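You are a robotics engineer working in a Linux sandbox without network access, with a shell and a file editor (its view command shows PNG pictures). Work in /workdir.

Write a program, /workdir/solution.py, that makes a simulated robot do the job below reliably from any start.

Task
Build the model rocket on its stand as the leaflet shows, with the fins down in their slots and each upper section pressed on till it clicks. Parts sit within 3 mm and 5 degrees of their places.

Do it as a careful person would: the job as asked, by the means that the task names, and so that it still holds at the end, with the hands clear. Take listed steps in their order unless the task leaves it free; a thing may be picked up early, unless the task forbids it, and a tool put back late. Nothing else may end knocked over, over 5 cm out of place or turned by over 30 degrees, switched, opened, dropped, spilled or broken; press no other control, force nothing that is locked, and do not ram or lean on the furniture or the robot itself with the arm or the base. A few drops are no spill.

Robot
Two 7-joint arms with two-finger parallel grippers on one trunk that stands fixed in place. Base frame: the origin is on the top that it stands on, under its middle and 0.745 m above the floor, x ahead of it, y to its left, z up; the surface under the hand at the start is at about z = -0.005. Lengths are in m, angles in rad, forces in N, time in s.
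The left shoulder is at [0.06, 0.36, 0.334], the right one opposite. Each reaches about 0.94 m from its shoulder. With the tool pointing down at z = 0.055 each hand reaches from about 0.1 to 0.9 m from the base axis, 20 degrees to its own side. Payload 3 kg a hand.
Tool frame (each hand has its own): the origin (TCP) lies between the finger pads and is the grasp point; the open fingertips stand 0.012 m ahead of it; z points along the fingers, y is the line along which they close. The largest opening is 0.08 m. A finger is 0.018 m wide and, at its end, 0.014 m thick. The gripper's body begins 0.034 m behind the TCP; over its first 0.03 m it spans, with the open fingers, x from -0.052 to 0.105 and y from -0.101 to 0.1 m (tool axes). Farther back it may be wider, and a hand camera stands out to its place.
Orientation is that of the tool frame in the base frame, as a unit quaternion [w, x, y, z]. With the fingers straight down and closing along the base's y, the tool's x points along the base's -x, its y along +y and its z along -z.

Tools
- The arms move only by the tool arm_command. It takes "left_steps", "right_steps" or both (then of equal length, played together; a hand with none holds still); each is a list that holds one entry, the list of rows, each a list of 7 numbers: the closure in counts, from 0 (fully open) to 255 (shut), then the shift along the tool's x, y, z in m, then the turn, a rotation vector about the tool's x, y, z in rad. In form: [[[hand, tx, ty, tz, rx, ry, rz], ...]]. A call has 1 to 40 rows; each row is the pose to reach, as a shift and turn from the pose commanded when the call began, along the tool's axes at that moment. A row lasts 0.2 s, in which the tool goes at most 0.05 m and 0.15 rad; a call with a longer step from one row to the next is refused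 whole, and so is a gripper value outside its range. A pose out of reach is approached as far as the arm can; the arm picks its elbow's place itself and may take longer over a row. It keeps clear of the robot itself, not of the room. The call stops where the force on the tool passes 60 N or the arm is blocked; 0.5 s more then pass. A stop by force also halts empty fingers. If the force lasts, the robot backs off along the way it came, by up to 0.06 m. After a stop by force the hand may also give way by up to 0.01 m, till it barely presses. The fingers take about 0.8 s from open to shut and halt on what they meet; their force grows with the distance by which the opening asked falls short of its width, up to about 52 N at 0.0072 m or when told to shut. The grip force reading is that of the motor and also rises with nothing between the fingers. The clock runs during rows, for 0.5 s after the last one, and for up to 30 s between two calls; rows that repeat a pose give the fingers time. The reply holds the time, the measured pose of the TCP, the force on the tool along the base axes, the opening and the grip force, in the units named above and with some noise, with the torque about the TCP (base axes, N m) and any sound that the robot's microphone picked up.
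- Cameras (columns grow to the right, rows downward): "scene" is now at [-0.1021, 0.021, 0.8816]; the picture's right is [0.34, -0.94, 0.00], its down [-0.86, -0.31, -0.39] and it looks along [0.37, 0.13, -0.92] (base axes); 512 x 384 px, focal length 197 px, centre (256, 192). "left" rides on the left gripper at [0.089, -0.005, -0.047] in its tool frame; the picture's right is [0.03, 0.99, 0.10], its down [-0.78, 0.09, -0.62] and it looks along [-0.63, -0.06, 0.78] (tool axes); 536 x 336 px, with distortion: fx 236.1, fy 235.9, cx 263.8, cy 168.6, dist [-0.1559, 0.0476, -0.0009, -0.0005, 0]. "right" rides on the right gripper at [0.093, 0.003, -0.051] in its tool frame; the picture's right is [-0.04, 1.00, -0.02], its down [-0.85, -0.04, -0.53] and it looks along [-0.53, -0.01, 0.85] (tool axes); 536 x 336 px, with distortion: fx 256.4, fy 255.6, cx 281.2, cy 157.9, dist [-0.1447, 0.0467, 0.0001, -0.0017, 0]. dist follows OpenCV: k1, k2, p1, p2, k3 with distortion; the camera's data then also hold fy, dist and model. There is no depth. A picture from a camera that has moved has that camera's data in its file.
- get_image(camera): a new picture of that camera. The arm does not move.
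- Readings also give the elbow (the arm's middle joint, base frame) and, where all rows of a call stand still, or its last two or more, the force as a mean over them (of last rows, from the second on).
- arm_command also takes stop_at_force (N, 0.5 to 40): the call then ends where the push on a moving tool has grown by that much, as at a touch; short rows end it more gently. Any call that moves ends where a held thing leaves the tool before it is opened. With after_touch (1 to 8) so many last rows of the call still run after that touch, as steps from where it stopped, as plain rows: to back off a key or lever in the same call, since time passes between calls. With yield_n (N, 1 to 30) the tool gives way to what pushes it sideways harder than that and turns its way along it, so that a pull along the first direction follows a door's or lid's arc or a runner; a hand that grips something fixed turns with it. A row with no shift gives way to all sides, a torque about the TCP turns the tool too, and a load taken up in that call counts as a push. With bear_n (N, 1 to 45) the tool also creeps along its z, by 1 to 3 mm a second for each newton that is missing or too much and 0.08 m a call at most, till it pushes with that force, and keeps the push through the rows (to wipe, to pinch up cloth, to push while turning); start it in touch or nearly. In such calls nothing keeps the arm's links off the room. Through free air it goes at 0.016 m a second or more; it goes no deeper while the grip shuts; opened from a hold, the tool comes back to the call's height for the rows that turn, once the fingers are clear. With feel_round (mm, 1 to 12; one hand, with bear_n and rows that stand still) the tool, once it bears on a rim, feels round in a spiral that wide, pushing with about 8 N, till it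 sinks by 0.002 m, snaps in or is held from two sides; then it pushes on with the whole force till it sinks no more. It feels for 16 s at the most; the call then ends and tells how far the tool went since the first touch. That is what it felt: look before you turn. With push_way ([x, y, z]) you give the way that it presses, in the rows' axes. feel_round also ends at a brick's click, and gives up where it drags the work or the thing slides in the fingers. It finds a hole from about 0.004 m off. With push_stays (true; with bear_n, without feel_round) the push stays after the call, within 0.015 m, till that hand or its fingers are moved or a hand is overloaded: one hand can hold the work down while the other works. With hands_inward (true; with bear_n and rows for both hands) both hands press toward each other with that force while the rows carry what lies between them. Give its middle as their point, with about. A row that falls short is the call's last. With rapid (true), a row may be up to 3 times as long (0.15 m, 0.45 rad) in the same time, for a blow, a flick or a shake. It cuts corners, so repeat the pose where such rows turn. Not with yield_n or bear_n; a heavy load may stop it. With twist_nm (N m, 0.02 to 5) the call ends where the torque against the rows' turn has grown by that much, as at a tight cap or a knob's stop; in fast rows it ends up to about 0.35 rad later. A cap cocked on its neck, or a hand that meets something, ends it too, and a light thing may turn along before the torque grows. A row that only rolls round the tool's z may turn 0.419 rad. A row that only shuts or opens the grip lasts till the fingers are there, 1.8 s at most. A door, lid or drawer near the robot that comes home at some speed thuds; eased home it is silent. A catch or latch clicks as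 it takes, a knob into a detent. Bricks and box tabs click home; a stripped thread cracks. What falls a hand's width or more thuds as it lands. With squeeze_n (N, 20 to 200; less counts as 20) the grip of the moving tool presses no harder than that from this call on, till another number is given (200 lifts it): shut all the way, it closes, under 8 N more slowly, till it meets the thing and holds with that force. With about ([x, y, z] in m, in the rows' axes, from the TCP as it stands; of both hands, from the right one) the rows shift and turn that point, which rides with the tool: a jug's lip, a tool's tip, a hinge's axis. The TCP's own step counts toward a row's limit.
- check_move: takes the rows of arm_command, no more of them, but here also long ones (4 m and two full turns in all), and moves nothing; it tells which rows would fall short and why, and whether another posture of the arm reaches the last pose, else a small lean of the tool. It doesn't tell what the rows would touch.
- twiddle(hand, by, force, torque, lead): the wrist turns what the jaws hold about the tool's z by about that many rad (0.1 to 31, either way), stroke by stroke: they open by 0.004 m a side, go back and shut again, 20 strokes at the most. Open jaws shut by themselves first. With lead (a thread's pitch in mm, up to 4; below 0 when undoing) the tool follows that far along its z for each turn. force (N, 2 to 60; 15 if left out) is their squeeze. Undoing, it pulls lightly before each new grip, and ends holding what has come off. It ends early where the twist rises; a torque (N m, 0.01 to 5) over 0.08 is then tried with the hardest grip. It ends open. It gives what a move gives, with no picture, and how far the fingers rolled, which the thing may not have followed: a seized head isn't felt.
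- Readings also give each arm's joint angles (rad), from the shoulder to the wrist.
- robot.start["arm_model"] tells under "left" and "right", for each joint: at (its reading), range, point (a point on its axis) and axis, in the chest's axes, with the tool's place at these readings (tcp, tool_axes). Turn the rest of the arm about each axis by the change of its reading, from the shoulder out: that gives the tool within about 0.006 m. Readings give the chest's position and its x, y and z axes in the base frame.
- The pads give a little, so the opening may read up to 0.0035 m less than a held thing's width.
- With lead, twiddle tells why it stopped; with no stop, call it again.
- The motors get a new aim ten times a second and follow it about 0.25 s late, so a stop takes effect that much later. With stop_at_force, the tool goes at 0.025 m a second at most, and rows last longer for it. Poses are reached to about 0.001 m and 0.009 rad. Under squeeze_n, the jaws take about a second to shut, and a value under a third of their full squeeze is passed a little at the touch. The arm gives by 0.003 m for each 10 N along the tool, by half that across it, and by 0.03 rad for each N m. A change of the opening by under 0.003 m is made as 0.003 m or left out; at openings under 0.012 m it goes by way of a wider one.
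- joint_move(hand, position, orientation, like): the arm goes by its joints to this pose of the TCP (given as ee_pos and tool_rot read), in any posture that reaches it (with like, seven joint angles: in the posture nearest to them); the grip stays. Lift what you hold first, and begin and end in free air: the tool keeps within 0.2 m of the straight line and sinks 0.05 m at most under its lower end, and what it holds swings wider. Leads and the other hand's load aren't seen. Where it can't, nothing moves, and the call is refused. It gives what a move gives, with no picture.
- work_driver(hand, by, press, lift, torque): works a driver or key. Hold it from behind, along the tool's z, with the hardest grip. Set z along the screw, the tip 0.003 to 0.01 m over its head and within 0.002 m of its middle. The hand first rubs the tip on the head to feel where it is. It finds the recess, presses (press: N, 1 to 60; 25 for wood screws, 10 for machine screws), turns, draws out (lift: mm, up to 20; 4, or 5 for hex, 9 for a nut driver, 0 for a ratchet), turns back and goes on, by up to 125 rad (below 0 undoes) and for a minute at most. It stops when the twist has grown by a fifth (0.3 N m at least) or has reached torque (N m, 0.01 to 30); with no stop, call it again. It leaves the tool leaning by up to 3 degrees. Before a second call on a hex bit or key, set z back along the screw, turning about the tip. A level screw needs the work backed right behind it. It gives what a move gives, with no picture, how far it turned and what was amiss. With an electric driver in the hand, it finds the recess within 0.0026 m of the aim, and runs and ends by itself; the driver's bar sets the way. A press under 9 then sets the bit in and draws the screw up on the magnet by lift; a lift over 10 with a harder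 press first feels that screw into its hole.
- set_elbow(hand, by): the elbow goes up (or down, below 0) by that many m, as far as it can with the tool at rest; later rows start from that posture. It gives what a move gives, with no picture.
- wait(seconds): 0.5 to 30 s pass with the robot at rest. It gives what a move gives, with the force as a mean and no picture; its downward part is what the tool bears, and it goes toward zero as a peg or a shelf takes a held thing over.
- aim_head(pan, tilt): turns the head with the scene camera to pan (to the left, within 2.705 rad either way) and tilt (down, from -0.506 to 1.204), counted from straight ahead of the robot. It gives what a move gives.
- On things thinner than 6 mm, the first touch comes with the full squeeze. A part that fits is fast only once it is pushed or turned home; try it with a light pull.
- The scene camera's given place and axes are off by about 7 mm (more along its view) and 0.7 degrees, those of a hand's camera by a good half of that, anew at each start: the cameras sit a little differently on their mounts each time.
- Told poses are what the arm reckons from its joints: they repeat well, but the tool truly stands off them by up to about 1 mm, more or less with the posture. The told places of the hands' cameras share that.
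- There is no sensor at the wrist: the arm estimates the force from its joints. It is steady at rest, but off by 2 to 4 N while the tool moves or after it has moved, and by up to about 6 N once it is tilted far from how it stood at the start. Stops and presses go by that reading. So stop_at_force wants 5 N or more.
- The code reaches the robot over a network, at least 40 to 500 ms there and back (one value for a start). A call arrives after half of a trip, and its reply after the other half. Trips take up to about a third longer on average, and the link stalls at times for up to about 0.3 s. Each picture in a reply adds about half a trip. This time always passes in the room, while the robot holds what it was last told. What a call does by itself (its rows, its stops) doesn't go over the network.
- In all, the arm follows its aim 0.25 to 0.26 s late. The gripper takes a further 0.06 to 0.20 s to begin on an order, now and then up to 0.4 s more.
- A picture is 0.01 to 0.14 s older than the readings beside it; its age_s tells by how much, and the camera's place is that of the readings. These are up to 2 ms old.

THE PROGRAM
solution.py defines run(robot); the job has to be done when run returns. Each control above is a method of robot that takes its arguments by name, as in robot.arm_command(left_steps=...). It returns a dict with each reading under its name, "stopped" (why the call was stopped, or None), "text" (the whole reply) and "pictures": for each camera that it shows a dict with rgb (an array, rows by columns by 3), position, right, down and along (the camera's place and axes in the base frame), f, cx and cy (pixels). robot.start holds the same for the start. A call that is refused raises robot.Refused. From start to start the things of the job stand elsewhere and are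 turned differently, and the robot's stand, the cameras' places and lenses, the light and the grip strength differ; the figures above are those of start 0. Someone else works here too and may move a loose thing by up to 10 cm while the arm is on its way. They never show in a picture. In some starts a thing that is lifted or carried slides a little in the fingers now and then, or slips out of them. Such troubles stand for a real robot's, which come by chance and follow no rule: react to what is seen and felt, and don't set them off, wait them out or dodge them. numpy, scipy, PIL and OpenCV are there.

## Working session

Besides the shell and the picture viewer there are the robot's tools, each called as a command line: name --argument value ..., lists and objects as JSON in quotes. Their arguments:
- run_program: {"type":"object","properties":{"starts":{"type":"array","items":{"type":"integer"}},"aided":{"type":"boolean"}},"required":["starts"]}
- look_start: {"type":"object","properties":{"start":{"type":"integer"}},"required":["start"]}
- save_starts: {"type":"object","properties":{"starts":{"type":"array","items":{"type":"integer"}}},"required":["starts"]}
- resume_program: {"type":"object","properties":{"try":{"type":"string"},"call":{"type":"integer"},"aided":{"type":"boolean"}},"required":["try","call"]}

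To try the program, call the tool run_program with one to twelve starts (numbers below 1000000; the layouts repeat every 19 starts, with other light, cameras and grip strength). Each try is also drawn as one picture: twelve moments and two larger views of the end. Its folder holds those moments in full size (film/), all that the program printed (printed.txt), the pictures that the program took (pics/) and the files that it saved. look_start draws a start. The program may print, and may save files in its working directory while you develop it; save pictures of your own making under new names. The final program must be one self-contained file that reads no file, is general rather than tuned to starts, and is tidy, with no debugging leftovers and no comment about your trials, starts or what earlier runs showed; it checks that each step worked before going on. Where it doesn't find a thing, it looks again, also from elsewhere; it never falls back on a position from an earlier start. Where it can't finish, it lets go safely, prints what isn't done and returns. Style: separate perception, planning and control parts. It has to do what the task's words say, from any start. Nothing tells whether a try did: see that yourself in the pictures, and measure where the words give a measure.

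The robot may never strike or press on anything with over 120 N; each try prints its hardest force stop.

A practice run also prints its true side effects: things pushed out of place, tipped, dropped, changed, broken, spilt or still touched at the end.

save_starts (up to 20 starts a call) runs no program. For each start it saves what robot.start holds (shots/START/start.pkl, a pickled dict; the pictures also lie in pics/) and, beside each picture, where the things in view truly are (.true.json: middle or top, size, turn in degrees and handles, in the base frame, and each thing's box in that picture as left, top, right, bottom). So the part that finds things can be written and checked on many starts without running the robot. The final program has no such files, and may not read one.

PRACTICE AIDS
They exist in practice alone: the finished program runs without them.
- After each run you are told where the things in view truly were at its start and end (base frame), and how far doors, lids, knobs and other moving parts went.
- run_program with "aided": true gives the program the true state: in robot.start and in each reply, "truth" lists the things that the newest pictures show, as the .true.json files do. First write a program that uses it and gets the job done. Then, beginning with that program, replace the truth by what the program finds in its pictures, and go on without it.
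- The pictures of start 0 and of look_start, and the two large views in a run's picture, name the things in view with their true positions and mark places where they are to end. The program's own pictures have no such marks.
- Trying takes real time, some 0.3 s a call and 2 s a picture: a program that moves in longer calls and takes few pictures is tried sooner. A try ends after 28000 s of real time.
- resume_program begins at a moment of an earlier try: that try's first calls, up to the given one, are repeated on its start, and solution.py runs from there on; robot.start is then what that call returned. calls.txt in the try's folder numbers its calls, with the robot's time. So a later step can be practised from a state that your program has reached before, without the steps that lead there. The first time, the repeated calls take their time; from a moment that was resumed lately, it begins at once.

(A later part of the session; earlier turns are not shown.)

```bash
cd /workdir && cat src/44_plan.py
```

```text
# ======================================================================================
# PLANNING: how to hold a part, where to take it from and where to leave it
# ======================================================================================

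TICK = np.radians(10)
ROUND = turn("z", np.arange(36) * TICK)
FINGERTIP = 0.012   # the fingertips stand that far ahead of the tool's origin
STAND_OFF = 0.075   # the open hand comes and goes that far along its fingers
HOVER = 0.04        # a held part comes and goes that far above where it is free

# Where the left hand's camera looks over the table from, at which spot, and its roll.
SURVEY = (((0.5, 0.12, 0.58), (0.48, 0.1), 0), ((0.3, 0.04, 0.48), (0.22, 0.08), -1.57),
          ((0.42, 0.35, 0.58), (0.47, 0.3), 0.6), ((0.36, 0.6, 0.55), (0.36, 0.55), 0))


@dataclasses.dataclass(eq=False)
class Hold:
    """The tool's pose in the frame of a part, the part's width there and the opening to use."""

    pose: np.ndarray
    width: float
    opening: float
    cost: float = 0.0
    by_edges: bool = False


@dataclasses.dataclass(eq=False)
class Berth:
    """Poses in which a part may be left, each with a cost, and from how far above it comes."""

    poses: np.ndarray
    costs: np.ndarray = 0.0
    rise: float = HOVER


@dataclasses.dataclass(eq=False)
class Station:
    """A hand holds a part at that pose; its postures at the stand-off and at the hover."""

    side: str
    hold: Hold
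    part: np.ndarray
    back: np.ndarray
    high: np.ndarray
    cost: float = 0.0

    @property
    def tool(self):
        return self.part @ self.hold.pose


# For each kind: the best lean of the fingers from the part's downward axis in degrees, and places
# for the middle of the pads as (x, z, width) in mm, the best first.
GRIPS = {CAN: (0, [(0, 38, 42), (0, 24, 42)]),
         FIN: (8, [(24, 26, 4.1), (30, 21, 4.1)]),
         TUBE: (-65, [(0, 46, 42), (0, 26, 42), (0, 64, 42)]),
         BAY: (-65, [(0, 13, 42), (0, 50, 32)]),
         CONE: (-72, [(0, 14, 32), (0, 33, 31)])}


@functools.lru_cache(maxsize=20)
def holds(kind, size):
    """The ways to hold a part, the best first."""
    best_lean, places = GRIPS[kind]
    body, found = solids_of(Thing(kind, np.eye(4), size)), []
    # How the tool lies at the pads' place: as usual; else the other way round, or by the fingertips.
    manners = [(shift(0, 0, -3 * MM), 0),
               (shift(0, 0, -3 * MM) @ turn("z", np.pi), 2.5) if kind is FIN else (shift(0, 0, -7.5 * MM), 1.5)]
    for (rank, (x, z, width)), change, (manner, extra) in itertools.product(
            enumerate(places), range(-180, 180, 10), manners):
        T = shift(mm([x, 0, z]) * size) @ turn("y", np.radians(180 + best_lean + change)) @ manner
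        if all((solid.distance(carry(T, HAND_BALLS)) > HAND_BALLS[:, 3] + 2 * MM).all() for solid in body):
            foot_hidden = best_lean + change > 30
            cost, width = 0.7 * rank + min(abs(change) / 35, 2) + extra + 1.5 * foot_hidden, width * MM * size
            found += [Hold(T, width, width + 0.022, cost), Hold(T, width, width + 0.011, cost + 0.8)]
    return sorted(found, key=lambda hold: hold.cost)


def edge_holds(size):
    """The ways to hold a fin that lies flat: by two of its edges, with the fingertips just off the table."""
    found = []
    for rest in FIN.rests[1:]:
        fin = at_rest(FIN, rest, size)
        for place, width, camera_side, cost in (((25.3, 0, 7), 50.7, 2, 0), ((3, 0, 20), 40, 0, 1)):
            tips = frame(-UP, -fin.pose[:3, camera_side], (*fin.place(*place)[:2, 3], 0.002))
            T, width = inv(fin.pose) @ raised(tips, FINGERTIP), width * MM * size
            found += [Hold(T, width, width + 0.018, cost, True), Hold(T, width, width + 0.008, cost + 0.8, True)]
    return found


def pushing_holds(part):
    """The ways to push a part down: a fin as it is carried, the others with the fingertips on their top."""
    if part.kind is FIN:
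        return holds(FIN, part.size)[:30]
    radius, height = part.kind.shape.side[-1] * part.size
    top, apart = shift(0, 0, height + FINGERTIP + 0.006), max(0.0, 2 * radius - 0.012)
    return [Hold(top @ turn("y", np.pi + lean), 0.0, apart, 10 * abs(lean)) for lean in (0, 0.15, -0.15)]


def turning_hold(size):
    """The hold on the fin can's spigot, from straight above."""
    return Hold(shift(0, 0, 50.5 * MM * size + FINGERTIP) @ turn("y", np.pi), 0.036 * size, 0.036 * size + 0.018)


def hands_apart(first, second):
    """The gap between two open hands that have those holds on one part."""
    a, b = (np.c_[carry(hold.pose, hand_balls(hold.opening)), hand_balls(0)[:, 3]] for hold in (first, second))
    return (cdist(a[:, :3], b[:, :3]) - a[:, 3:] - b[:, 3]).min()


def between_pads(part, hold):
    """A part that is given in the tool frame, as it lies once the pads have centred it."""
    spin = np.eye(4) if part.kind is FIN else inv(aligned(part.pose, inv(hold.pose))) @ part.pose
    slip = to_step(part.pose @ inv(spin) @ hold.pose) * [1, 0, 1, 0, 1, 0]
    return part.at(from_step(slip) @ inv(hold.pose) @ spin)


def spins(part):
    """The turns of a part about its axis, in degrees, that make no difference to a hand."""
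    if part.kind is FIN:
        return np.zeros(1)
    if part.stands_round:
        return np.arange(0, 360, 10)
    downward = np.degrees(bearing(-part.pose[2]))
    return downward + np.add.outer([0, 180], np.arange(-20, 21, 5)).ravel()


def same_poses(part):
    return part.pose @ turn("z", np.radians(spins(part)))


def shortfall(value, wanted):
    return np.maximum(0, 1 - value / wanted) ** 2


def cheapest(stations):
    return min(filter(None, stations), key=lambda station: station.cost, default=None)


class Planner:
    """Chooses holds, postures and viewpoints for the scene as it is known."""

    AWKWARD = 3.0   # a fin that costs that much more than at the best is worth turning the can for

    def __init__(self, scene, kins):
        self.scene, self.kins, self.failures = scene, kins, []
        self.trunk = trunk_solids([kin.shoulder for kin in kins.values()])

    def parking(self, side):
        mirror = self.kins[side].mirror
        return np.array([-1.5 * mirror, -0.25, 0, -1.9, 0, 1.65, 0.78 * mirror])

    def space(self, side, opening, without=None, load=None, other_arm=None):
        """The arm's free space; load is a part in the tool frame. By default the other arm is parked."""
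        scene, mate = self.scene, other(side)
        things = [thing for name, thing in scene.things.items() if name != without]
        things += [thing for name, thing in scene.lost.items() if name == STAND.name]
        solids = sum((solids_of(thing) for thing in things + scene.leaflets + scene.clutter), self.trunk)
        other_arm = other_arm or arm_obstacle(self.kins[mate], self.parking(mate))
        hand = np.vstack([hand_balls(opening)] + ([load_balls(load)] if load else []))
        return Space(self.kins[side], solids, other_arm, scene.floor, scene.yard, hand)

    def wary(self, space):
        """That space, less the room that the rocket may take if somebody shifts it."""
        rocket, space = {**self.scene.lost, **self.scene.things}.get(STAND.name), copy.copy(space)
        if rocket:
            space.solids = space.solids + [Solid(rocket.pose, (0, 0, np.ptp(rocket.corners[:, 2])), 0.12)]
        return space

    def survey_postures(self, side, mount):
        """For each shot of the survey, the postures that take it."""
        kin, flip = self.kins[side], -self.kins[side].mirror
        for eye, target, roll in SURVEY[::flip]:
            eye, target = np.array([eye, (*target, 0)]) * [1, flip, 1]
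            camera = frame(target - eye, heading(flip * roll + np.pi / 2), eye)
            yield kin.postures((camera @ inv(mount))[None], 60, 0.15)[0]

    def lookouts(self, side, mount, target, distance, suits, loaded):
        """Postures from which the hand's camera sees the target past any load, along a way that suits."""
        cameras, aside = [], turn("y", [-0.45, 0.45] if loaded else [0])
        for slope, angle in itertools.product((0.75, 1.0, 1.25), np.arange(12) * np.pi / 6):
            way = heading(angle) * np.cos(slope) + UP * np.sin(slope)
            eye = target + way * distance
            if suits(way) and self.scene.open_to(target, eye):
                cameras.append(frame(-way, heading(angle - np.pi / 2), eye) @ aside)
        return self.kins[side].postures(np.reshape(cameras, (-1, 4, 4)) @ inv(mount), 24, 0.25)[0]

    def stations(self, side, name, hold, poses, rise, other_arm=None):
        """For each pose of the part, the cost to take or leave it there, and the two postures for that."""
        kin, space = self.kins[side], self.space(side, hold.opening, name, other_arm=other_arm)
        costs, postures = np.full(len(poses), np.inf), np.zeros((len(poses), 2, 7))
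        height = space.table_clearance(poses @ hold.pose)
        chosen = np.flatnonzero(height > 1.2 * MM)
        tools = poses[chosen] @ hold.pose
        legs = np.array([[tools @ shift(0, 0, -STAND_OFF * share), raised(tools, rise * share)]
                         for share in (0, 0.3, 0.6, 1)])
        room = space.hand_clearance(legs, table=False).min((0, 1))
        free = room > 1.5 * MM
        if not free.any():
            return costs, postures
        q, index = kin.postures(tools[free], 28 if len(poses) > 12 else 50, 0.12)
        index = np.flatnonzero(free)[index]
        ends = kin.follow(np.array([q, q]), legs[-1][:, index], 3)
        slack = np.minimum(kin.slack(q), kin.slack(ends).min(0))
        sweep = (norm(ends - q) / [[STAND_OFF], [rise]]).max(0)
        cost = (4 * shortfall(slack, 0.6) + 0.15 * np.maximum(sweep - 3, 0) + 2 * shortfall(room[index], 0.012)
                + shortfall(height[chosen[index]], 0.005) + 0.05 * np.sum(q[:, [2, 4]] ** 2, 1))
        order = [i for i in np.lexsort((cost, index)) if slack[i] > 0.1 and sweep[i] < 11]
        order = [i for n, i in enumerate(order) if n < 10 or index[order[n - 10]] != index[i]]
        gaps = space.link_clearance(np.vstack([q[order], *ends[:, order]])).reshape(3, -1).min(0)
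        for i, gap in zip(order, gaps):
            total, j = cost[i] + 2 * shortfall(gap, 0.03), chosen[index[i]]
            if gap > 0 and total < costs[j]:
                costs[j], postures[j] = total, ends[:, i]
        return costs, postures

    def taking(self, side, name, hold):
        return self.stations(side, name, hold, same_poses(self.scene.things[name]), HOVER + 0.02)

    def leaving(self, side, name, hold, berth):
        return self.stations(side, name, hold, berth.poses, berth.rise)

    def berth(self, kind):
        """The places in the rocket for a part of that kind."""
        joint, seats = JOINTS[kind], self.scene.seats(kind)
        poses, costs = seats if kind is FIN else shift(seats[0, :3, 3]) @ ROUND, 0.0
        if kind is CAN:
            costs = np.tile(self.slot_costs(poses).reshape(3, -1).sum(0), 3)
        return Berth(poses, costs - np.min(costs), HOVER + joint.depth * MM + 0.04 * joint.clicks)

    def slot_costs(self, can_poses):
        """For poses of the can, how much harder than at the best it is to bring a fin to its first slot."""
        size, joint = self.scene.size, JOINTS[FIN]
        seats = can_poses @ shift(mm(joint.seat) * size)
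        fins = [name for name in self.scene.loose(FIN) if name in self.scene.things]
        costs = np.full(len(seats), 20.0)
        for hold, side in itertools.product(holds(FIN, size)[:20], SIDES):
            base = hold.cost + min([self.taking(side, name, hold)[0][0] for name in fins] + [6])
            worth = costs > base + 0.7
            if worth.any():
                later = self.stations(side, STAND.name, hold, seats[worth], HOVER + joint.depth * MM)[0]
                costs[worth] = np.minimum(costs[worth], base + later)
        return np.minimum(costs - costs.min(), self.AWKWARD)

    def can_turn(self):
        """A station at the fitted can and an angle to turn it by, if every free slot is awkward; else None."""
        can = self.scene.base(FIN)
        costs = self.slot_costs(can.pose @ ROUND)
        slots = [round(bearing(can.local(seat[:3, 3])) / TICK) for seat in self.scene.seats(FIN)]
        costs = np.array([np.roll(costs, -slot) for slot in slots])
        angles = wrap(np.arange(len(ROUND)) * TICK)
        angle = angles[(2 * costs.min(0) + costs.sum(0) + 0.5 * abs(angles)).argmin()]
        if costs[:, 0].min() < self.AWKWARD or not angle:
            return None
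        strokes = dict(stroke for side in SIDES for stroke in self.strokes(side, can, angle))
        return (cheapest(strokes), strokes[cheapest(strokes)]) if strokes else None

    def strokes(self, side, can, angle):
        """The stations from which the hand can turn the can, each with how much of the angle it gets through."""
        kin, hold, poses = self.kins[side], turning_hold(can.size), can.pose @ ROUND
        costs, postures = self.stations(side, None, hold, poses, HOVER)
        angles = np.linspace(0, angle, round(abs(angle) / TICK) + 1)
        for i in np.flatnonzero(np.isfinite(costs)):
            tools = poses[i] @ turn("z", angles) @ hold.pose
            count = len(self.space(side, hold.opening).run(postures[i, 1], tools, 2 * MM, 0.15))
            if count > 1:
                cost = costs[i] + 4 * abs(angle - angles[count - 1]) + self.dislike(side, tools[0])
                yield Station(side, hold, poses[i], *postures[i], cost), angles[count - 1]

    def pick(self, name, berth):
        """The station to take the part from so that it can be left in the berth, or None."""
        part, best, best_cost = self.scene.things[name], None, np.inf
        for hold, side in itertools.product(holds(part.kind, part.size), SIDES):
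            base = hold.cost + self.penalty(side, hold)
            if base + 0.3 > best_cost:
                continue
            costs, postures = self.taking(side, name, hold)
            if base + costs.min() < best_cost:
                later = self.leaving(side, name, hold, berth)[0]
                costs = base + costs + [(later + np.roll(berth.costs, round(spin / 10))).min()
                                        for spin in spins(part)]
                i = costs.argmin()
                if costs[i] < best_cost:
                    best, best_cost = Station(side, hold, same_poses(part)[i], *postures[i], costs[i]), costs[i]
        return best

    def penalty(self, side, hold):
        """What a choice costs for being like those that have failed."""
        return sum(1 + 3 * np.exp(-norm(to_step(inv(hold.pose) @ failed.hold.pose) * np.repeat([50, 2], 3)))
                   for failed in self.failures if failed.side == side)

    def place(self, side, name, hold, berth):
        """The station to leave a part in the berth with that hold, or None."""
        costs, postures = self.leaving(side, name, hold, berth)
        costs = costs + berth.costs + hold.cost + [self.dislike(side, T @ hold.pose) for T in berth.poses]
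        i = costs.argmin()
        return Station(side, hold, berth.poses[i], *postures[i], costs[i]) if np.isfinite(costs[i]) else None

    def dislike(self, side, tool):
        """What a tool pose costs for being near those that have failed."""
        return sum(6 * np.exp(-norm(to_step(inv(tool) @ failed.tool) * np.repeat([20, 2], 3)))
                   for failed in self.failures if failed.side == side)

    def visit(self, name, choice):
        """The station at the part, where it is, with one of the holds; or None."""
        berth = Berth(same_poses(self.scene.things[name]))
        return cheapest(self.place(side, name, hold, berth) for hold, side in itertools.product(choice, SIDES))

    def exchange(self, side, name, hold, berth):
        """Stations in mid-air at which the hand gives its fin to the other, which is to bring it to the berth."""
        mate, kin = other(side), self.kins[side]
        turns = Rotation.create_group("I").as_matrix()
        poses = np.array([pose(R, (x, 0, 0.4)) for R in turns for x in (0.33, 0.45)])
        costs, postures = self.stations(side, name, hold, poses, HOVER)
        seconds = [second for second in holds(FIN, self.scene.size) if hands_apart(hold, second) > 0.006]
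        for second in sorted(seconds[:16], key=lambda second: second.cost + self.penalty(mate, second)
                             + min(self.leaving(mate, name, second, berth)[0].min(), 8)):
            totals = costs + self.stations(mate, name, second, poses, HOVER)[0]
            for i in np.argsort(totals)[:min(5, np.isfinite(totals).sum())]:
                giver = arm_obstacle(kin, kin.follow(postures[i, 1], poses[i] @ hold.pose), hold.width)
                cost, ends = self.stations(mate, name, second, poses[i:i + 1], 0.001, giver)
                if np.isfinite(cost[0]):
                    return Station(side, hold, poses[i], *postures[i]), Station(mate, second, poses[i], *ends[0])
        return None

    def free_spots(self, name, near):
        """A few places on the table with room all round, between that point and the stand."""
        scene = self.scene
        grid = level_grid(scene.yard + [[-0.08], [0.08]], scene.floor, 0.02).reshape(-1, 3)
        room = np.min([solid.distance(grid + UP * 0.02) for solid in self.space("left", 0, name).solids], 0)
        way = norm(grid - near) + norm(grid[:, :2] - scene.yard.mean(0))
        free = (room > 0.06) & (grid[:, 0] > 0.1)
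        return thin_out(grid[free], (np.minimum(room, 0.12) - 0.1 * way)[free], 0.1)[:4]

    def resting_poses(self, name, rests, near):
        """Poses of a part on the free table; those in one row are the same to a hand."""
        kind = PARTS[name]
        resting = [shift(spot) @ yaw @ at_rest(kind, rest, self.scene.size).pose
                   for spot in self.free_spots(name, near) for rest in rests for yaw in ROUND[::3]]
        return np.reshape(resting, (-1, 1, 4, 4)) @ (ROUND[:1] if kind is FIN else ROUND[::18])

    def stopover(self, name, berth):
        """A berth on the table that the part can be brought to, and from there to the given one; or None."""
        part = self.scene.things[name]
        poses = self.resting_poses(name, part.kind.rests[:1], part.middle)
        costs, limit = np.full((2, len(poses)), np.inf), np.inf
        for hold, side in itertools.product(holds(part.kind, part.size), SIDES):
            if hold.cost > limit or not len(poses):
                break
            ends = np.array([self.taking(side, name, hold)[0].min() + self.penalty(side, hold),
                             self.leaving(side, name, hold, berth)[0].min()]) + hold.cost
            if (ends < np.median(costs, 1)).any():
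                there = self.leaving(side, name, hold, Berth(poses.reshape(-1, 4, 4)))[0]
                costs = np.minimum(costs, ends[:, None] + there.reshape(len(poses), -1).min(1))
                if np.isfinite(costs.sum(0).min()):
                    limit = min(limit, hold.cost + 0.7)
        return Berth(poses[costs.sum(0).argmin()]) if np.isfinite(limit) else None
```

```bash
cd /workdir && cat src/60_arm.py src/64_body.py
```

```text
# ======================================================================================
# CONTROL: one arm
# ======================================================================================

class Trouble(Exception):
    """A step did not work."""


class Dropped(Trouble):
    """The part has left the hand."""

    def __init__(self, arm):
        super().__init__(f"{arm.load.name} has slipped out of the fingers")
        self.arm = arm


class Moved(Trouble):
    """A thing is not where it was last seen."""

    def __init__(self, name):
        super().__init__(f"{name} is not where it was")
        self.name = name


class Shifted(Trouble):
    """A thing was seen so far from where it was thought to be that the plan no longer holds."""

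    def __init__(self, name):
        super().__init__(f"{name} lies a little otherwise")


class Stuck(Exception):
    """The job cannot go on."""


@dataclasses.dataclass
class Load:
    """A part in the hand, given in the tool frame: as it was taken, and as it was last seen."""

    name: str
    hold: Hold
    taken: Thing
    seen: Thing

    @property
    def true_hold(self):
        return dataclasses.replace(self.hold, pose=inv(self.seen.pose))


class Arm:
    """Moves one arm and its gripper and takes pictures with its camera."""

    FULL_OPENING = 0.08
    MOST_ROWS = 40

    def __init__(self, robot, side, readings):
        self.robot, self.side, self.readings = robot, side, readings
        self.kin = Kinematics(robot.start, side)
        self.mount = self.told_mount = inv(self.tool) @ told_pose(robot.start["pictures"][side])
        self.aim, self.opening = self.tool, self.FULL_OPENING
        self.load, self.clicks = None, 0

    def reading(self, name):
        return np.array(self.readings[f"{self.side}_{name}"])

    @property
    def tool(self):
        return pose(Rotation.from_quat(np.roll(self.reading("tool_rot"), -1)).as_matrix(),
                    self.reading("ee_pos"))

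    @property
    def q(self):
        return self.kin.from_reading(self.reading("joint angles"))

    @property
    def width(self):
        return float(self.reading("width"))

    @property
    def force(self):
        return self.reading("ft_force")

    def note(self, reply):
        """Takes in a reply's readings and sounds; tells whether the call ran to its end."""
        self.readings.update(reply)
        self.clicks += bool(re.search(r"heard:.*(snap|click)", reply["text"]))
        return not reply["stopped"]

    @property
    def held(self):
        """The part in the hand, in the base frame."""
        return self.load.seen.at(self.tool @ self.load.seen.pose)

    def check_load(self, stopped):
        if self.load and stopped:
            self.rest()
        if self.load and self.width < 0.35 * self.load.hold.width:
            raise Dropped(self)

    def steps(self, poses):
        closure = round(255 * (1 - self.opening / self.FULL_OPENING))
        return {f"{self.side}_steps": [[[closure] + to_step(inv(self.aim) @ T).tolist() for T in poses]]}

    def play(self, poses, **options):
        """Runs through the tool poses, one row each; False if the hand was stopped on the way."""
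        for first in range(0, len(poses), self.MOST_ROWS):
            rows = poses[first:first + self.MOST_ROWS]
            through = self.note(self.robot.arm_command(**self.steps(rows), **options))
            short = "out of reach" in self.readings["text"] and norm((self.tool - rows[-1])[:3, 3]) > 2 * MM
            self.aim = self.tool if short else rows[-1] if through else self.nearest_on([self.aim, *rows])
            self.check_load(not through)
            if short and through:
                raise Trouble(f"the {self.side} arm does not reach that far")
            if not through:
                return False
        return True

    def nearest_on(self, way):
        """The pose on the way at which the robot holds the tool after a stop."""
        poses = np.array([T for A, B in zip(way, way[1:]) for T in between(A, B, 0.1 * MM, 0.005)])
        return poses[norm((poses - self.tool)[:, :3] @ np.diag([0.05] * 3 + [1])).sum(1).argmin()]

    def move(self, *goals, speed=0.1, **options):
        """Goes on straight ways through the goals; False if the hand was stopped."""
        legs = zip((self.aim, *goals), goals)
        return self.play([T for A, B in legs for T in between(A, B, 0.2 * speed, 0.1)], **options)

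    def reaches(self, *goals):
        return "fall short" not in self.robot.check_move(**self.steps(goals))["text"]

    def grip(self, opening):
        if opening != self.opening:
            self.opening = opening
            self.play([self.aim] * 2)

    def hop(self, q):
        """Goes to the posture by the joints; False if the robot refuses that."""
        T = self.kin.tool(q)
        try:
            through = self.note(self.robot.joint_move(
                hand=self.side, position=T[:3, 3].tolist(), like=self.kin.to_reading(q).tolist(),
                orientation=np.roll(Rotation.from_matrix(T[:3, :3]).as_quat(), 1).tolist()))
        except self.robot.Refused:
            return False
        self.aim = T if through else self.tool
        self.check_load(not through)
        if not through:
            raise Trouble(f"the {self.side} arm was stopped on its way")
        return True

    def rest(self, seconds=0.5):
        self.note(self.robot.wait(seconds=seconds))

    def look(self):
        """A view from the hand's camera, taken while the hand stands still."""
        for _ in range(3):
            self.rest()
            picture = self.robot.get_image(camera=self.side)["pictures"][self.side]
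            tool = told_pose(picture) @ inv(self.told_mount)
            if (abs(to_step(inv(self.tool) @ tool)) < [0.4 * MM] * 3 + [0.004] * 3).all():
                break
        self.check_load(False)
        view = View(picture, tool, self.width)
        view.place(tool @ self.mount)
        return view


# ======================================================================================
# CONTROL: getting about and looking round
# ======================================================================================

class Body:
    """Both arms. One works while the other is parked."""

    def __init__(self, robot):
        readings = dict(robot.start)
        self.arms = {side: Arm(robot, side, readings) for side in SIDES}
        self.scene = Scene([arm.kin.shoulder for arm in self.arms.values()])
        self.planner = Planner(self.scene, {side: arm.kin for side, arm in self.arms.items()})

    def space(self, arm):
        mate = self.arms[other(arm.side)]
        return self.planner.space(arm.side, arm.width, None, arm.load and arm.load.seen, arm_obstacle(mate.kin, mate.q))

    def parked(self, arm):
        return norm((arm.tool - arm.kin.tool(self.planner.parking(arm.side)))[:3, 3]) < 0.02

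    def park(self, arm):
        if not self.parked(arm):
            self.steer(arm, self.planner.parking(arm.side))

    def travel(self, arm, goal):
        self.park(self.arms[other(arm.side)])
        self.steer(arm, goal)

    def steer(self, arm, goal):
        """Brings the arm to a posture through free space, with a new way whenever it strays."""
        plain, longest = self.space(arm), 4.0
        wary = self.planner.wary(plain)
        for attempt in range(6):
            way = wary.clearance(np.array([arm.q, goal])).min() > 0.004 and Router(wary, arm.q, goal, attempt).find(80)
            way = way or Router(plain, arm.q, goal, attempt).find(400)
            if way is None:
                break
            for q in [q for a, b in zip(way, way[1:]) for q in hops(arm.kin, a, b, longest)]:
                length = abs(arm.q - q).max()
                if not arm.hop(q) or abs(arm.q - q).max() > 0.4:
                    longest = max(0.6 * length, 0.2)
                    break
            if abs(arm.aim - arm.kin.tool(goal)).max() < MM:
                return
        raise Trouble(f"the {arm.side} arm finds no way")

    def free_run(self, arm, way):
        """Poses along a straight way from the hand, and their postures, as far as that gets no tighter."""
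        space = self.space(arm)
        tools = np.array(between(arm.aim, shift(way) @ arm.aim, 0.015, 1))
        postures = space.run(arm.q, tools, min(space.clearance(arm.q[None])[0] - MM, 2 * MM), 0.05)
        return tools[:len(postures)], postures

    def draw_back(self, arm):
        """Moves a hand that is close to something back along its fingers."""
        tools = self.free_run(arm, -STAND_OFF * arm.aim[:3, 2])[0]
        if len(tools) and self.space(arm).clearance(arm.q[None])[0] < Router.ROOM:
            arm.move(tools[-1], speed=0.06)

    def rise(self, arm):
        """Lifts the hand out of the room that the rocket may take, if it can."""
        tools, postures = self.free_run(arm, 0.27 * UP)
        clear = self.planner.wary(self.space(arm)).clearance(np.vstack([arm.q, postures])) > 0.008
        if clear.argmax() > 0 and arm.reaches(tools[clear.argmax() - 1]):
            arm.move(tools[clear.argmax() - 1], speed=0.2)

    def ranked(self, arm, postures):
        """The free ones of the postures as (cost, arm, posture); the nearer and freer, the cheaper."""
        room = self.space(arm).clearance(postures)
        costs = norm(postures - arm.q) + 2 * self.parked(arm) + 10 * shortfall(room, 0.04)
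        costs += 4 * shortfall(arm.kin.slack(postures), 0.6) + 0.3 * np.sum(postures[:, [2, 4]] ** 2, 1)
        return [(costs[i], arm, postures[i]) for i in np.flatnonzero(room > 0.015)]

    def look_from(self, choices):
        """A view from one of the cheapest of the ranked postures, in a list; empty if none is reached."""
        for _, arm, q in sorted(choices, key=lambda choice: choice[0])[:15:5]:
            try:
                self.travel(arm, q)
                return [self.look(arm)]
            except Dropped:
                raise
            except Trouble as trouble:
                print(f"Trying another viewpoint: {trouble}.")
        return []

    def look(self, arm):
        """A view from the arm's camera. A held part is refitted in it, and hides what is behind."""
        view, load = arm.look(), arm.load
        if load:
            load.seen, slid = GripFit(load.taken, view, self.scene.others()).solve()
            load.taken = load.seen if slid else load.taken
            view.screens.append(load.seen.at(view.tool @ load.seen.pose))
        return view

    def look_at(self, target, distance, count=3, suits=lambda way: True, earlier=()):
        """Up to that many views of the target, from other sides than each other and the earlier ones."""
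        arms = [arm for arm in self.arms.values() if arm.load] or self.arms.values()
        views = []

        def fresh(way):
            return suits(way) and all(angle_between(way, view.eye - target) > 0.65 for view in (*earlier, *views))

        for far in (1, 1, 1, 1.3, 1.6, 2)[3 - count:]:
            if len(views) < count:
                views += self.look_from([choice for arm in arms for choice in self.ranked(
                    arm, self.planner.lookouts(arm.side, arm.mount, target, distance * far, fresh, arm.load))])
        return views

    def overview(self, arm):
        """Views of the arm's half of the table from high above."""
        return [view for postures in self.planner.survey_postures(arm.side, arm.mount)
                for view in self.look_from(self.ranked(arm, postures))]

    def explore(self):
        """Calibrates the hands' cameras and finds the kit and what stands round it."""
        scene, views = self.scene, {}
        for side, arm in self.arms.items():
            arm.move(raised(arm.aim, max(0.01, 0.47 - arm.aim[2, 3])), speed=0.2)
            views[side] = [arm.look()]
        for side, arm in self.arms.items():
            views[side] += self.overview(arm)
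            arm.mount = calibrate_mount(views[side])
            for view in views[side]:
                view.place(view.tool @ arm.mount)
        views = sum(views.values(), [])
        scene.leaflets = find_leaflets(scene.floor, views, scene.robot)
        scene.survey(views, KIT)
        scene.clutter = find_clutter(scene.floor, views, scene.others())
        for _ in range(3):
            self.search(STAND.name)
            views = self.stereo_views(scene.rocket.middle)
            if views and scene.track(STAND.name, views):
                return scene.gauge(views) if len(views) > 1 else None
            scene.lose(STAND.name)
        raise Stuck("the stand cannot be made out")

    def stereo_views(self, target):
        """A view of the target and more from either side with the hand not turned: they give true sizes."""
        views = self.look_at(target, 0.19, 1)
        arm = min(self.arms.values(), key=self.parked)
        for tool in [view.tool @ shift(0, aside, 0) for view in views for aside in (0.09, -0.09)]:
            views += self.look_from(self.ranked(arm, arm.kin.postures(tool[None], 60, 0.15)[0]))
        return views

    def search(self, name):
        """Looks for a missing thing: where it was last seen, then all over the table, then into its corners."""
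        scene = self.scene
        hint = scene.lost.get(name) or name in FINS and scene.things.get(HOLDER.name)
        names = scene.loose(FIN) if name in FINS else [name]
        if name not in scene.things and hint:
            self.search_round(names, hint.middle)
        if name not in scene.things:
            scene.survey([view for arm in self.arms.values() for view in self.overview(arm)], names)
        for spot in itertools.product((0.35, 0.1), (0, 0.2, -0.2, 0.5, -0.5)):
            if name not in scene.things:
                self.search_round(names, np.array(spot))
        if name not in scene.things:
            raise Stuck(f"{name} is nowhere to be seen")

    def search_round(self, names, spot):
        """Looks round a spot from three sides. The stand is so large that one may do."""
        views = []
        for count in (1, 2) if STAND.name in names else (3,):
            views += self.look_at(np.r_[spot[:2], self.scene.floor + 0.02], 0.33, count, earlier=views)
            if views:
                self.scene.survey(views, names, around(spot, 0.2))
            if all(name in self.scene.things for name in names):
                return
```

```bash
cd /workdir && cat src/70_job.py
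```

```text
# ======================================================================================
# CONTROL: joining a held part to the rocket
# ======================================================================================

class Joiner:
    """Brings the part in an arm's hand from above its place down into the rocket."""

    PECKS = 25
    ENTRY = 0.0065   # a part that sinks that far past the rim of its base has entered

    def __init__(self, body, arm, station):
        self.body, self.scene, self.arm, self.load = body, body.scene, arm, arm.load
        self.kind, self.planned = PARTS[arm.load.name], station.part
        self.depth = JOINTS[self.kind].depth * MM * self.scene.size
        self.base = self.scene.base(self.kind)

    @property
    def mouth(self):
        """The part's pose as it is about to enter."""
        return raised(self.scene.seat(self.kind, self.planned, self.base), self.depth)

    def tool_over(self, gap):
        return raised(self.mouth, gap) @ inv(self.load.seen.pose)

    def offset(self, tool):
        """Where the part's foot is from the mouth, for that pose of the tool."""
        return (tool @ self.load.seen.pose - self.mouth)[:3, 3]

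    def sight(self, views):
        """Adds a view and refits the base in all of them; False if they do not show the rocket."""
        views.append(self.body.look(self.arm))
        shown = self.scene.track(STAND.name, views)
        self.base = self.scene.base(self.kind, views)
        return shown

    def line_up(self, sure):
        """Brings the part close over the mouth; sure tells that the rocket has just been seen."""
        views = []
        for gap in (0.018, 0.005):
            if not self.arm.move(self.tool_over(gap), stop_at_force=8):
                raise Moved(STAND.name)
            shown = self.sight(views)
            glimpse = len(views) == 1 and len(Trace(views[0], self.scene.rocket).points) < 80
            if not (shown or sure or glimpse):
                raise Moved(STAND.name)
            if angle_between(self.mouth[:3, 0], self.planned[:3, 0]) > 0.15:
                raise Shifted(CAN.name)

    def miss_in_touch(self):
        """How far the part is off sideways while it rests on the rim, which settles how far off the camera it is."""
        views = []
        self.sight(views)
        offset, ray = self.offset(views[0].tool), unit(self.mouth[:3, 3] - views[0].eye)
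        return (offset - ray * ray[2] * offset[2] / (ray[2] ** 2 + 0.13)) * [1, 1, 0]

    def enter(self):
        """Lowers the part gently; where it lands on the rim, lifts it and tries the next likeliest spot."""
        arm, play = self.arm, (0.4 if self.kind is FIN else 1.4) * MM
        spots = lattice([4 * play, 4 * play, 0], play / 3)
        belief = (1 + (norm(spots) / play) ** 2) ** -2.0
        target, goal = spots[0], self.tool_over(0)
        for _ in range(self.PECKS):
            arm.move(raised(goal, 0.003))
            arm.move(raised(goal, -self.ENTRY), speed=0.006, stop_at_force=6 if self.kind is FIN else 11)
            if self.offset(arm.tool)[2] < -0.6 * self.ENTRY:
                return
            miss = self.miss_in_touch()
            belief *= 1 - 0.9 * np.exp(-(norm(spots - miss) / play) ** 4)
            foot = (self.offset(arm.aim) + 0.8 * (target - miss) - target) * [1, 1, 0]
            target = spots[(np.exp(-(cdist(spots, spots) / play) ** 2) @ belief).argmax()]
            goal = shift(foot + target) @ self.tool_over(0)
            arm.move(raised(arm.aim, 0.003))
        raise Trouble(f"{self.load.name} does not go in")

    def lower(self):
        """Guides the part down till it stops."""
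        for force in (8, 10, 12):
            way = self.depth + self.offset(self.arm.aim)[2] + 0.008
            if self.arm.move(raised(self.arm.aim, -way), speed=0.01, stop_at_force=force):
                raise Moved(STAND.name)
            if self.depth + self.offset(self.arm.tool)[2] < 0.0035:
                return

    def back_out(self):
        self.arm.move(raised(self.arm.aim, max(HOVER - self.offset(self.arm.aim)[2], 0.01)), speed=0.04)


def press(arm):
    """Pushes down harder and harder till something clicks; False if nothing does."""
    clicks = arm.clicks
    for force in (20, 32, 40):
        if arm.move(raised(arm.aim, -0.018), speed=0.006, stop_at_force=force) or arm.clicks > clicks:
            return arm.clicks > clicks
    touch, resting = arm.aim, arm.force[2]
    for depth in np.arange(5, 19) * MM:
        if not arm.move(raised(touch, -depth), speed=0.01) or arm.clicks > clicks or arm.force[2] - resting > 48:
            break
    arm.move(touch, speed=0.03)
    return arm.clicks > clicks


# ======================================================================================
# CONTROL: handling the parts
# ======================================================================================

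class Handler:
    """Takes, carries, fits and leaves single parts."""

    def __init__(self, body):
        self.body, self.arms, self.scene, self.planner = body, body.arms, body.scene, body.planner

    def reach(self, name, station):
        """Brings the open hand to the station, keeping the thing in view on the way; returns the arm."""
        arm, planned = self.arms[station.side], self.scene.things[name]
        arm.grip(station.hold.opening)
        self.body.travel(arm, station.back)
        if not arm.reaches(station.tool):
            raise Trouble(f"the {arm.side} arm does not reach {name}")
        views = []
        for back in (0.035, 0.0):
            views.append(arm.look())
            if not self.scene.track(name, views):
                raise Moved(name)
            now = self.scene.things[name].pose
            goal = (now if planned.kind is FIN else aligned(now, planned.pose)) @ inv(planned.pose) @ station.tool
            if (abs(to_step(inv(station.tool) @ goal)) > [0.008] * 3 + [0.12] * 3).any():
                raise Shifted(name)
            short = max(back, 0.004 * station.hold.by_edges)
            arm.move(*[goal @ shift(0, 0, -way) for way in (back + 0.03, short)], stop_at_force=8)
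            if norm((arm.tool - goal)[:3, 3]) > short + 0.003:
                raise Trouble(f"the hand has met something before {name}")
        if station.hold.by_edges:
            arm.move(raised(arm.aim, -0.013), speed=0.005, stop_at_force=6)
            arm.move(raised(arm.aim, 0.0008))
        return arm

    def close_on(self, arm, name, hold, part):
        """Shuts the fingers on the part and returns it as their load."""
        arm.grip(0.0)
        if abs(arm.width - hold.width + MM) > 2 * MM + 0.1 * hold.width:
            arm.grip(hold.opening)
            raise Trouble(f"the fingers have not closed on {name}")
        part = between_pads(part.at(inv(arm.tool) @ part.pose), hold)
        return Load(name, hold, part, part)

    def take(self, name, station):
        """Grips the part, lifts it and sees how it lies in the fingers; returns the arm."""
        arm = self.reach(name, station)
        arm.load = self.close_on(arm, name, station.hold, self.scene.things[name])
        del self.scene.things[name]
        arm.move(raised(arm.aim, 0.015), speed=0.03)
        arm.move(raised(arm.aim, HOVER + 0.005))
        self.body.look(arm)
        return arm

    def hand_over(self, giver, berth):
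        """Passes a fin that is held by its edges to the other hand, which takes it by its faces."""
        name, taker = giver.load.name, self.arms[other(giver.side)]
        stations = self.planner.exchange(giver.side, name, giver.load.true_hold, berth)
        if stations is None:
            raise Trouble(f"{name} cannot be passed from hand to hand")
        giving, taking = stations
        self.body.travel(giver, giving.high)
        self.body.look(giver)
        if hands_apart(giver.load.true_hold, taking.hold) < 0.003:
            raise Trouble(f"{name} has slid too far for the other hand")
        giver.move(giving.part @ giver.load.true_hold.pose)
        taker.grip(taking.hold.opening)
        self.body.steer(taker, taking.back)
        if not taker.move(taking.tool, stop_at_force=8):
            self.planner.failures.append(taking)
            raise Trouble(f"the {taker.side} hand does not get to {name}")
        taker.load, giver.load, hold = self.close_on(taker, name, taking.hold, giver.held), None, giver.load.hold
        giver.grip(hold.opening)
        giver.move(giver.aim @ shift(0, 0, -STAND_OFF))
        self.body.look(taker)
        return taker

    def carry(self, arm, berth):
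        """Brings the held part over one of the berth's poses and returns that station."""
        load = arm.load
        for _ in range(4):
            station = self.planner.place(arm.side, load.name, load.true_hold, berth)
            if station is None:
                break
            self.body.travel(arm, station.high)
            self.body.look(arm)
            slid = (abs(to_step(load.seen.pose @ station.hold.pose)) > [0.004] * 3 + [0.06] * 3).any()
            if not slid and arm.reaches(station.tool):
                return station
            if not slid:
                self.planner.failures.append(station)
        raise Trouble(f"{load.name} cannot be brought there as it is held")

    def join(self, arm):
        """Fits the held part into the rocket, pressing it on if it is one that clicks, and lets go."""
        kind, clicks, sure = PARTS[arm.load.name], arm.clicks, False
        self.body.rise(arm)
        for last in (False, False, False, True):
            joiner = Joiner(self.body, arm, self.carry(arm, self.planner.berth(kind)))
            try:
                joiner.line_up(sure)
                joiner.enter()
                joiner.lower()
                break
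            except Dropped:
                raise
            except Trouble as trouble:
                joiner.back_out()
                if last or not isinstance(trouble, (Moved, Shifted)):
                    raise
                print(f"Looking again: {trouble}.")
                if isinstance(trouble, Moved):
                    self.body.rise(arm)
                    self.scene.lose(STAND.name)
                    self.body.search(STAND.name)
                    sure = True
        if JOINTS[kind].clicks and arm.clicks == clicks:
            press(arm)
        self.let_go(arm)

    def put_down(self, arm, berth):
        station = self.carry(arm, berth)
        arm.move(raised(station.tool, 0.008), stop_at_force=8)
        arm.move(raised(station.tool, -0.01), speed=0.008, stop_at_force=5)
        self.let_go(arm)

    def let_go(self, arm):
        """Opens the fingers and draws the hand back. The part is noted where it was held."""
        load = arm.load
        self.scene.things[load.name], arm.load = arm.held, None
        arm.grip(load.hold.opening)
        self.body.draw_back(arm)

    def free_hands(self):
        """Gets the hands clear after a failure: a part that one still holds goes onto the table."""
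        for arm in sorted(self.arms.values(), key=lambda arm: arm.load is not None):
            if arm.load is None:
                self.body.draw_back(arm)
            else:
                name = arm.load.name
                poses = self.planner.resting_poses(name, PARTS[name].rests, arm.tool[:3, 3])
                self.put_down(arm, Berth(poses.reshape(-1, 4, 4)))

    def push_home(self, name, station):
        """Pushes down a part that sits too high or has not clicked."""
        arm = self.reach(name, station)
        clicks = arm.clicks
        if station.hold.width:
            arm.grip(0.0)
        arm.move(raised(arm.aim, -0.06), speed=0.01, stop_at_force=12)
        if JOINTS[PARTS[name]].clicks and arm.clicks == clicks:
            press(arm)
        arm.grip(station.hold.opening)
        self.body.draw_back(arm)

    def turn_can(self, station, angle):
        """Turns the fin can on its pin, with the fins that it has."""
        arm, scene = self.reach(STAND.name, station), self.scene
        self.close_on(arm, CAN.name, station.hold, scene.base(FIN))
        before = arm.tool
        arm.move(arm.aim @ turn("z", -angle), stop_at_force=15)
        turned_by = bearing(arm.tool[:3, 0]) - bearing(before[:3, 0])
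        scene.things[STAND.name] = scene.rocket.at(scene.rocket.pose @ turn("z", turned_by))
        arm.grip(station.hold.opening)
        self.body.draw_back(arm)
        if not scene.track(STAND.name, [arm.look()]):
            raise Moved(STAND.name)


# ======================================================================================
# CONTROL: the job
# ======================================================================================

class Builder:
    """Builds the rocket part by part, in the leaflet's order."""

    STEPS = 14            # the most that are spent on one part
    SEATED = 0.0022       # a part that is seen less high over its place is down

    def __init__(self, robot):
        self.body = Body(robot)
        self.scene, self.planner, self.handler = self.body.scene, self.body.planner, Handler(self.body)
        self.station = None   # where the present step began

    @property
    def clicks(self):
        return sum(arm.clicks for arm in self.body.arms.values())

    def build(self):
        self.body.explore()
        for kind in PARTS.values():
            self.planner.failures.clear()
            clicks = self.clicks
            if not any(self.guarded(self.step, kind, clicks) for _ in range(self.STEPS)):
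                raise Stuck(f"the {kind.name} could not be fitted")

    def guarded(self, action, *arguments):
        """Runs the action and takes note of what goes wrong in it."""
        self.station = None
        try:
            return action(*arguments)
        except Trouble as trouble:
            print(f"Trying again: {trouble}.")
            if isinstance(trouble, Dropped):
                arm, name = trouble.arm, trouble.arm.load.name
                self.scene.things[name], arm.load = arm.held, None
                if not self.scene.over_seat(name):
                    self.scene.lose(name)
            elif isinstance(trouble, Moved):
                self.scene.lose(trouble.name)
            elif self.station and not isinstance(trouble, Shifted):
                self.planner.failures.append(self.station)
            return False

    def step(self, kind, former_clicks):
        """Does the next thing toward fitting a part of that kind; True once it is in the rocket."""
        self.handler.free_hands()
        names = self.scene.loose(kind)
        for name in (STAND.name, *names):
            self.body.search(name)
        for name in filter(self.scene.over_seat, names):
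            return self.confirm(name, self.clicks > former_clicks)
        stroke = kind is FIN and self.planner.can_turn()
        if stroke:
            self.station = stroke[0]
            self.handler.turn_can(*stroke)
        else:
            self.bring(names, self.planner.berth(kind))
        return False

    def bring(self, names, berth):
        """Brings one of the parts to the berth, if need be from hand to hand; else to a better spot on the table."""
        planner, handler = self.planner, self.handler
        stations = {planner.pick(name, berth): name for name in names}
        if not any(stations) and names[0] in FINS:
            stations = {planner.visit(name, edge_holds(self.scene.size)): name for name in names}
        self.station = cheapest(stations)
        if self.station:
            arm = handler.take(stations[self.station], self.station)
            return handler.join(handler.hand_over(arm, berth) if self.station.hold.by_edges else arm)
        for name in names:
            stopover = planner.stopover(name, berth)
            self.station = stopover and planner.pick(name, stopover)
            if self.station:
                return handler.put_down(handler.take(name, self.station), stopover)
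        raise Stuck(f"no hand can bring {names[0]} to its place")

    def inspect(self, name):
        """Looks for the part on the rocket; its height over its place."""
        scene, part, views = self.scene, self.scene.things[name], []
        target = part.at(scene.seat(part.kind, part.pose)).middle
        for count in (1, 2):
            views += self.body.look_at(target, 0.19, count, lambda way: way[2] < 0.85 and (
                part.kind is not FIN or abs(way @ part.pose[:3, 1]) > 0.35), views)
            if not views:
                raise Trouble(f"no hand gets a view of {name}")
            shown = scene.track(STAND.name, views)
            found = scene.on_rocket(name, views)
            if found:
                scene.things[name], height = found
                return height
        raise Moved(name if shown else STAND.name)

    def confirm(self, name, clicked):
        """Whether a part that was let go is down and fast in the rocket; if it is not, it gets a push."""
        if self.inspect(name) < self.SEATED and (clicked or not JOINTS[PARTS[name]].clicks):
            self.scene.build_in(name)
            return True
        self.station = self.planner.visit(name, pushing_holds(self.scene.things[name]))
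        if self.station is None:
            raise Trouble(f"no hand can push {name} home")
        self.handler.push_home(name, self.station)
        return False

    def withdraw(self):
        self.handler.free_hands()
        for arm in self.body.arms.values():
            self.body.park(arm)
        return True


def run(robot):
    builder = Builder(robot)
    try:
        builder.build()
        print("The rocket is built.")
    except (Trouble, Stuck) as trouble:
        left = [name for name in PARTS if name not in builder.scene.built]
        print(f"Not done: {', '.join(left)} not fitted, as {trouble}.")
    if not any(builder.guarded(builder.withdraw) for _ in range(3)):
        print("Not done: the hands are not clear.")
```

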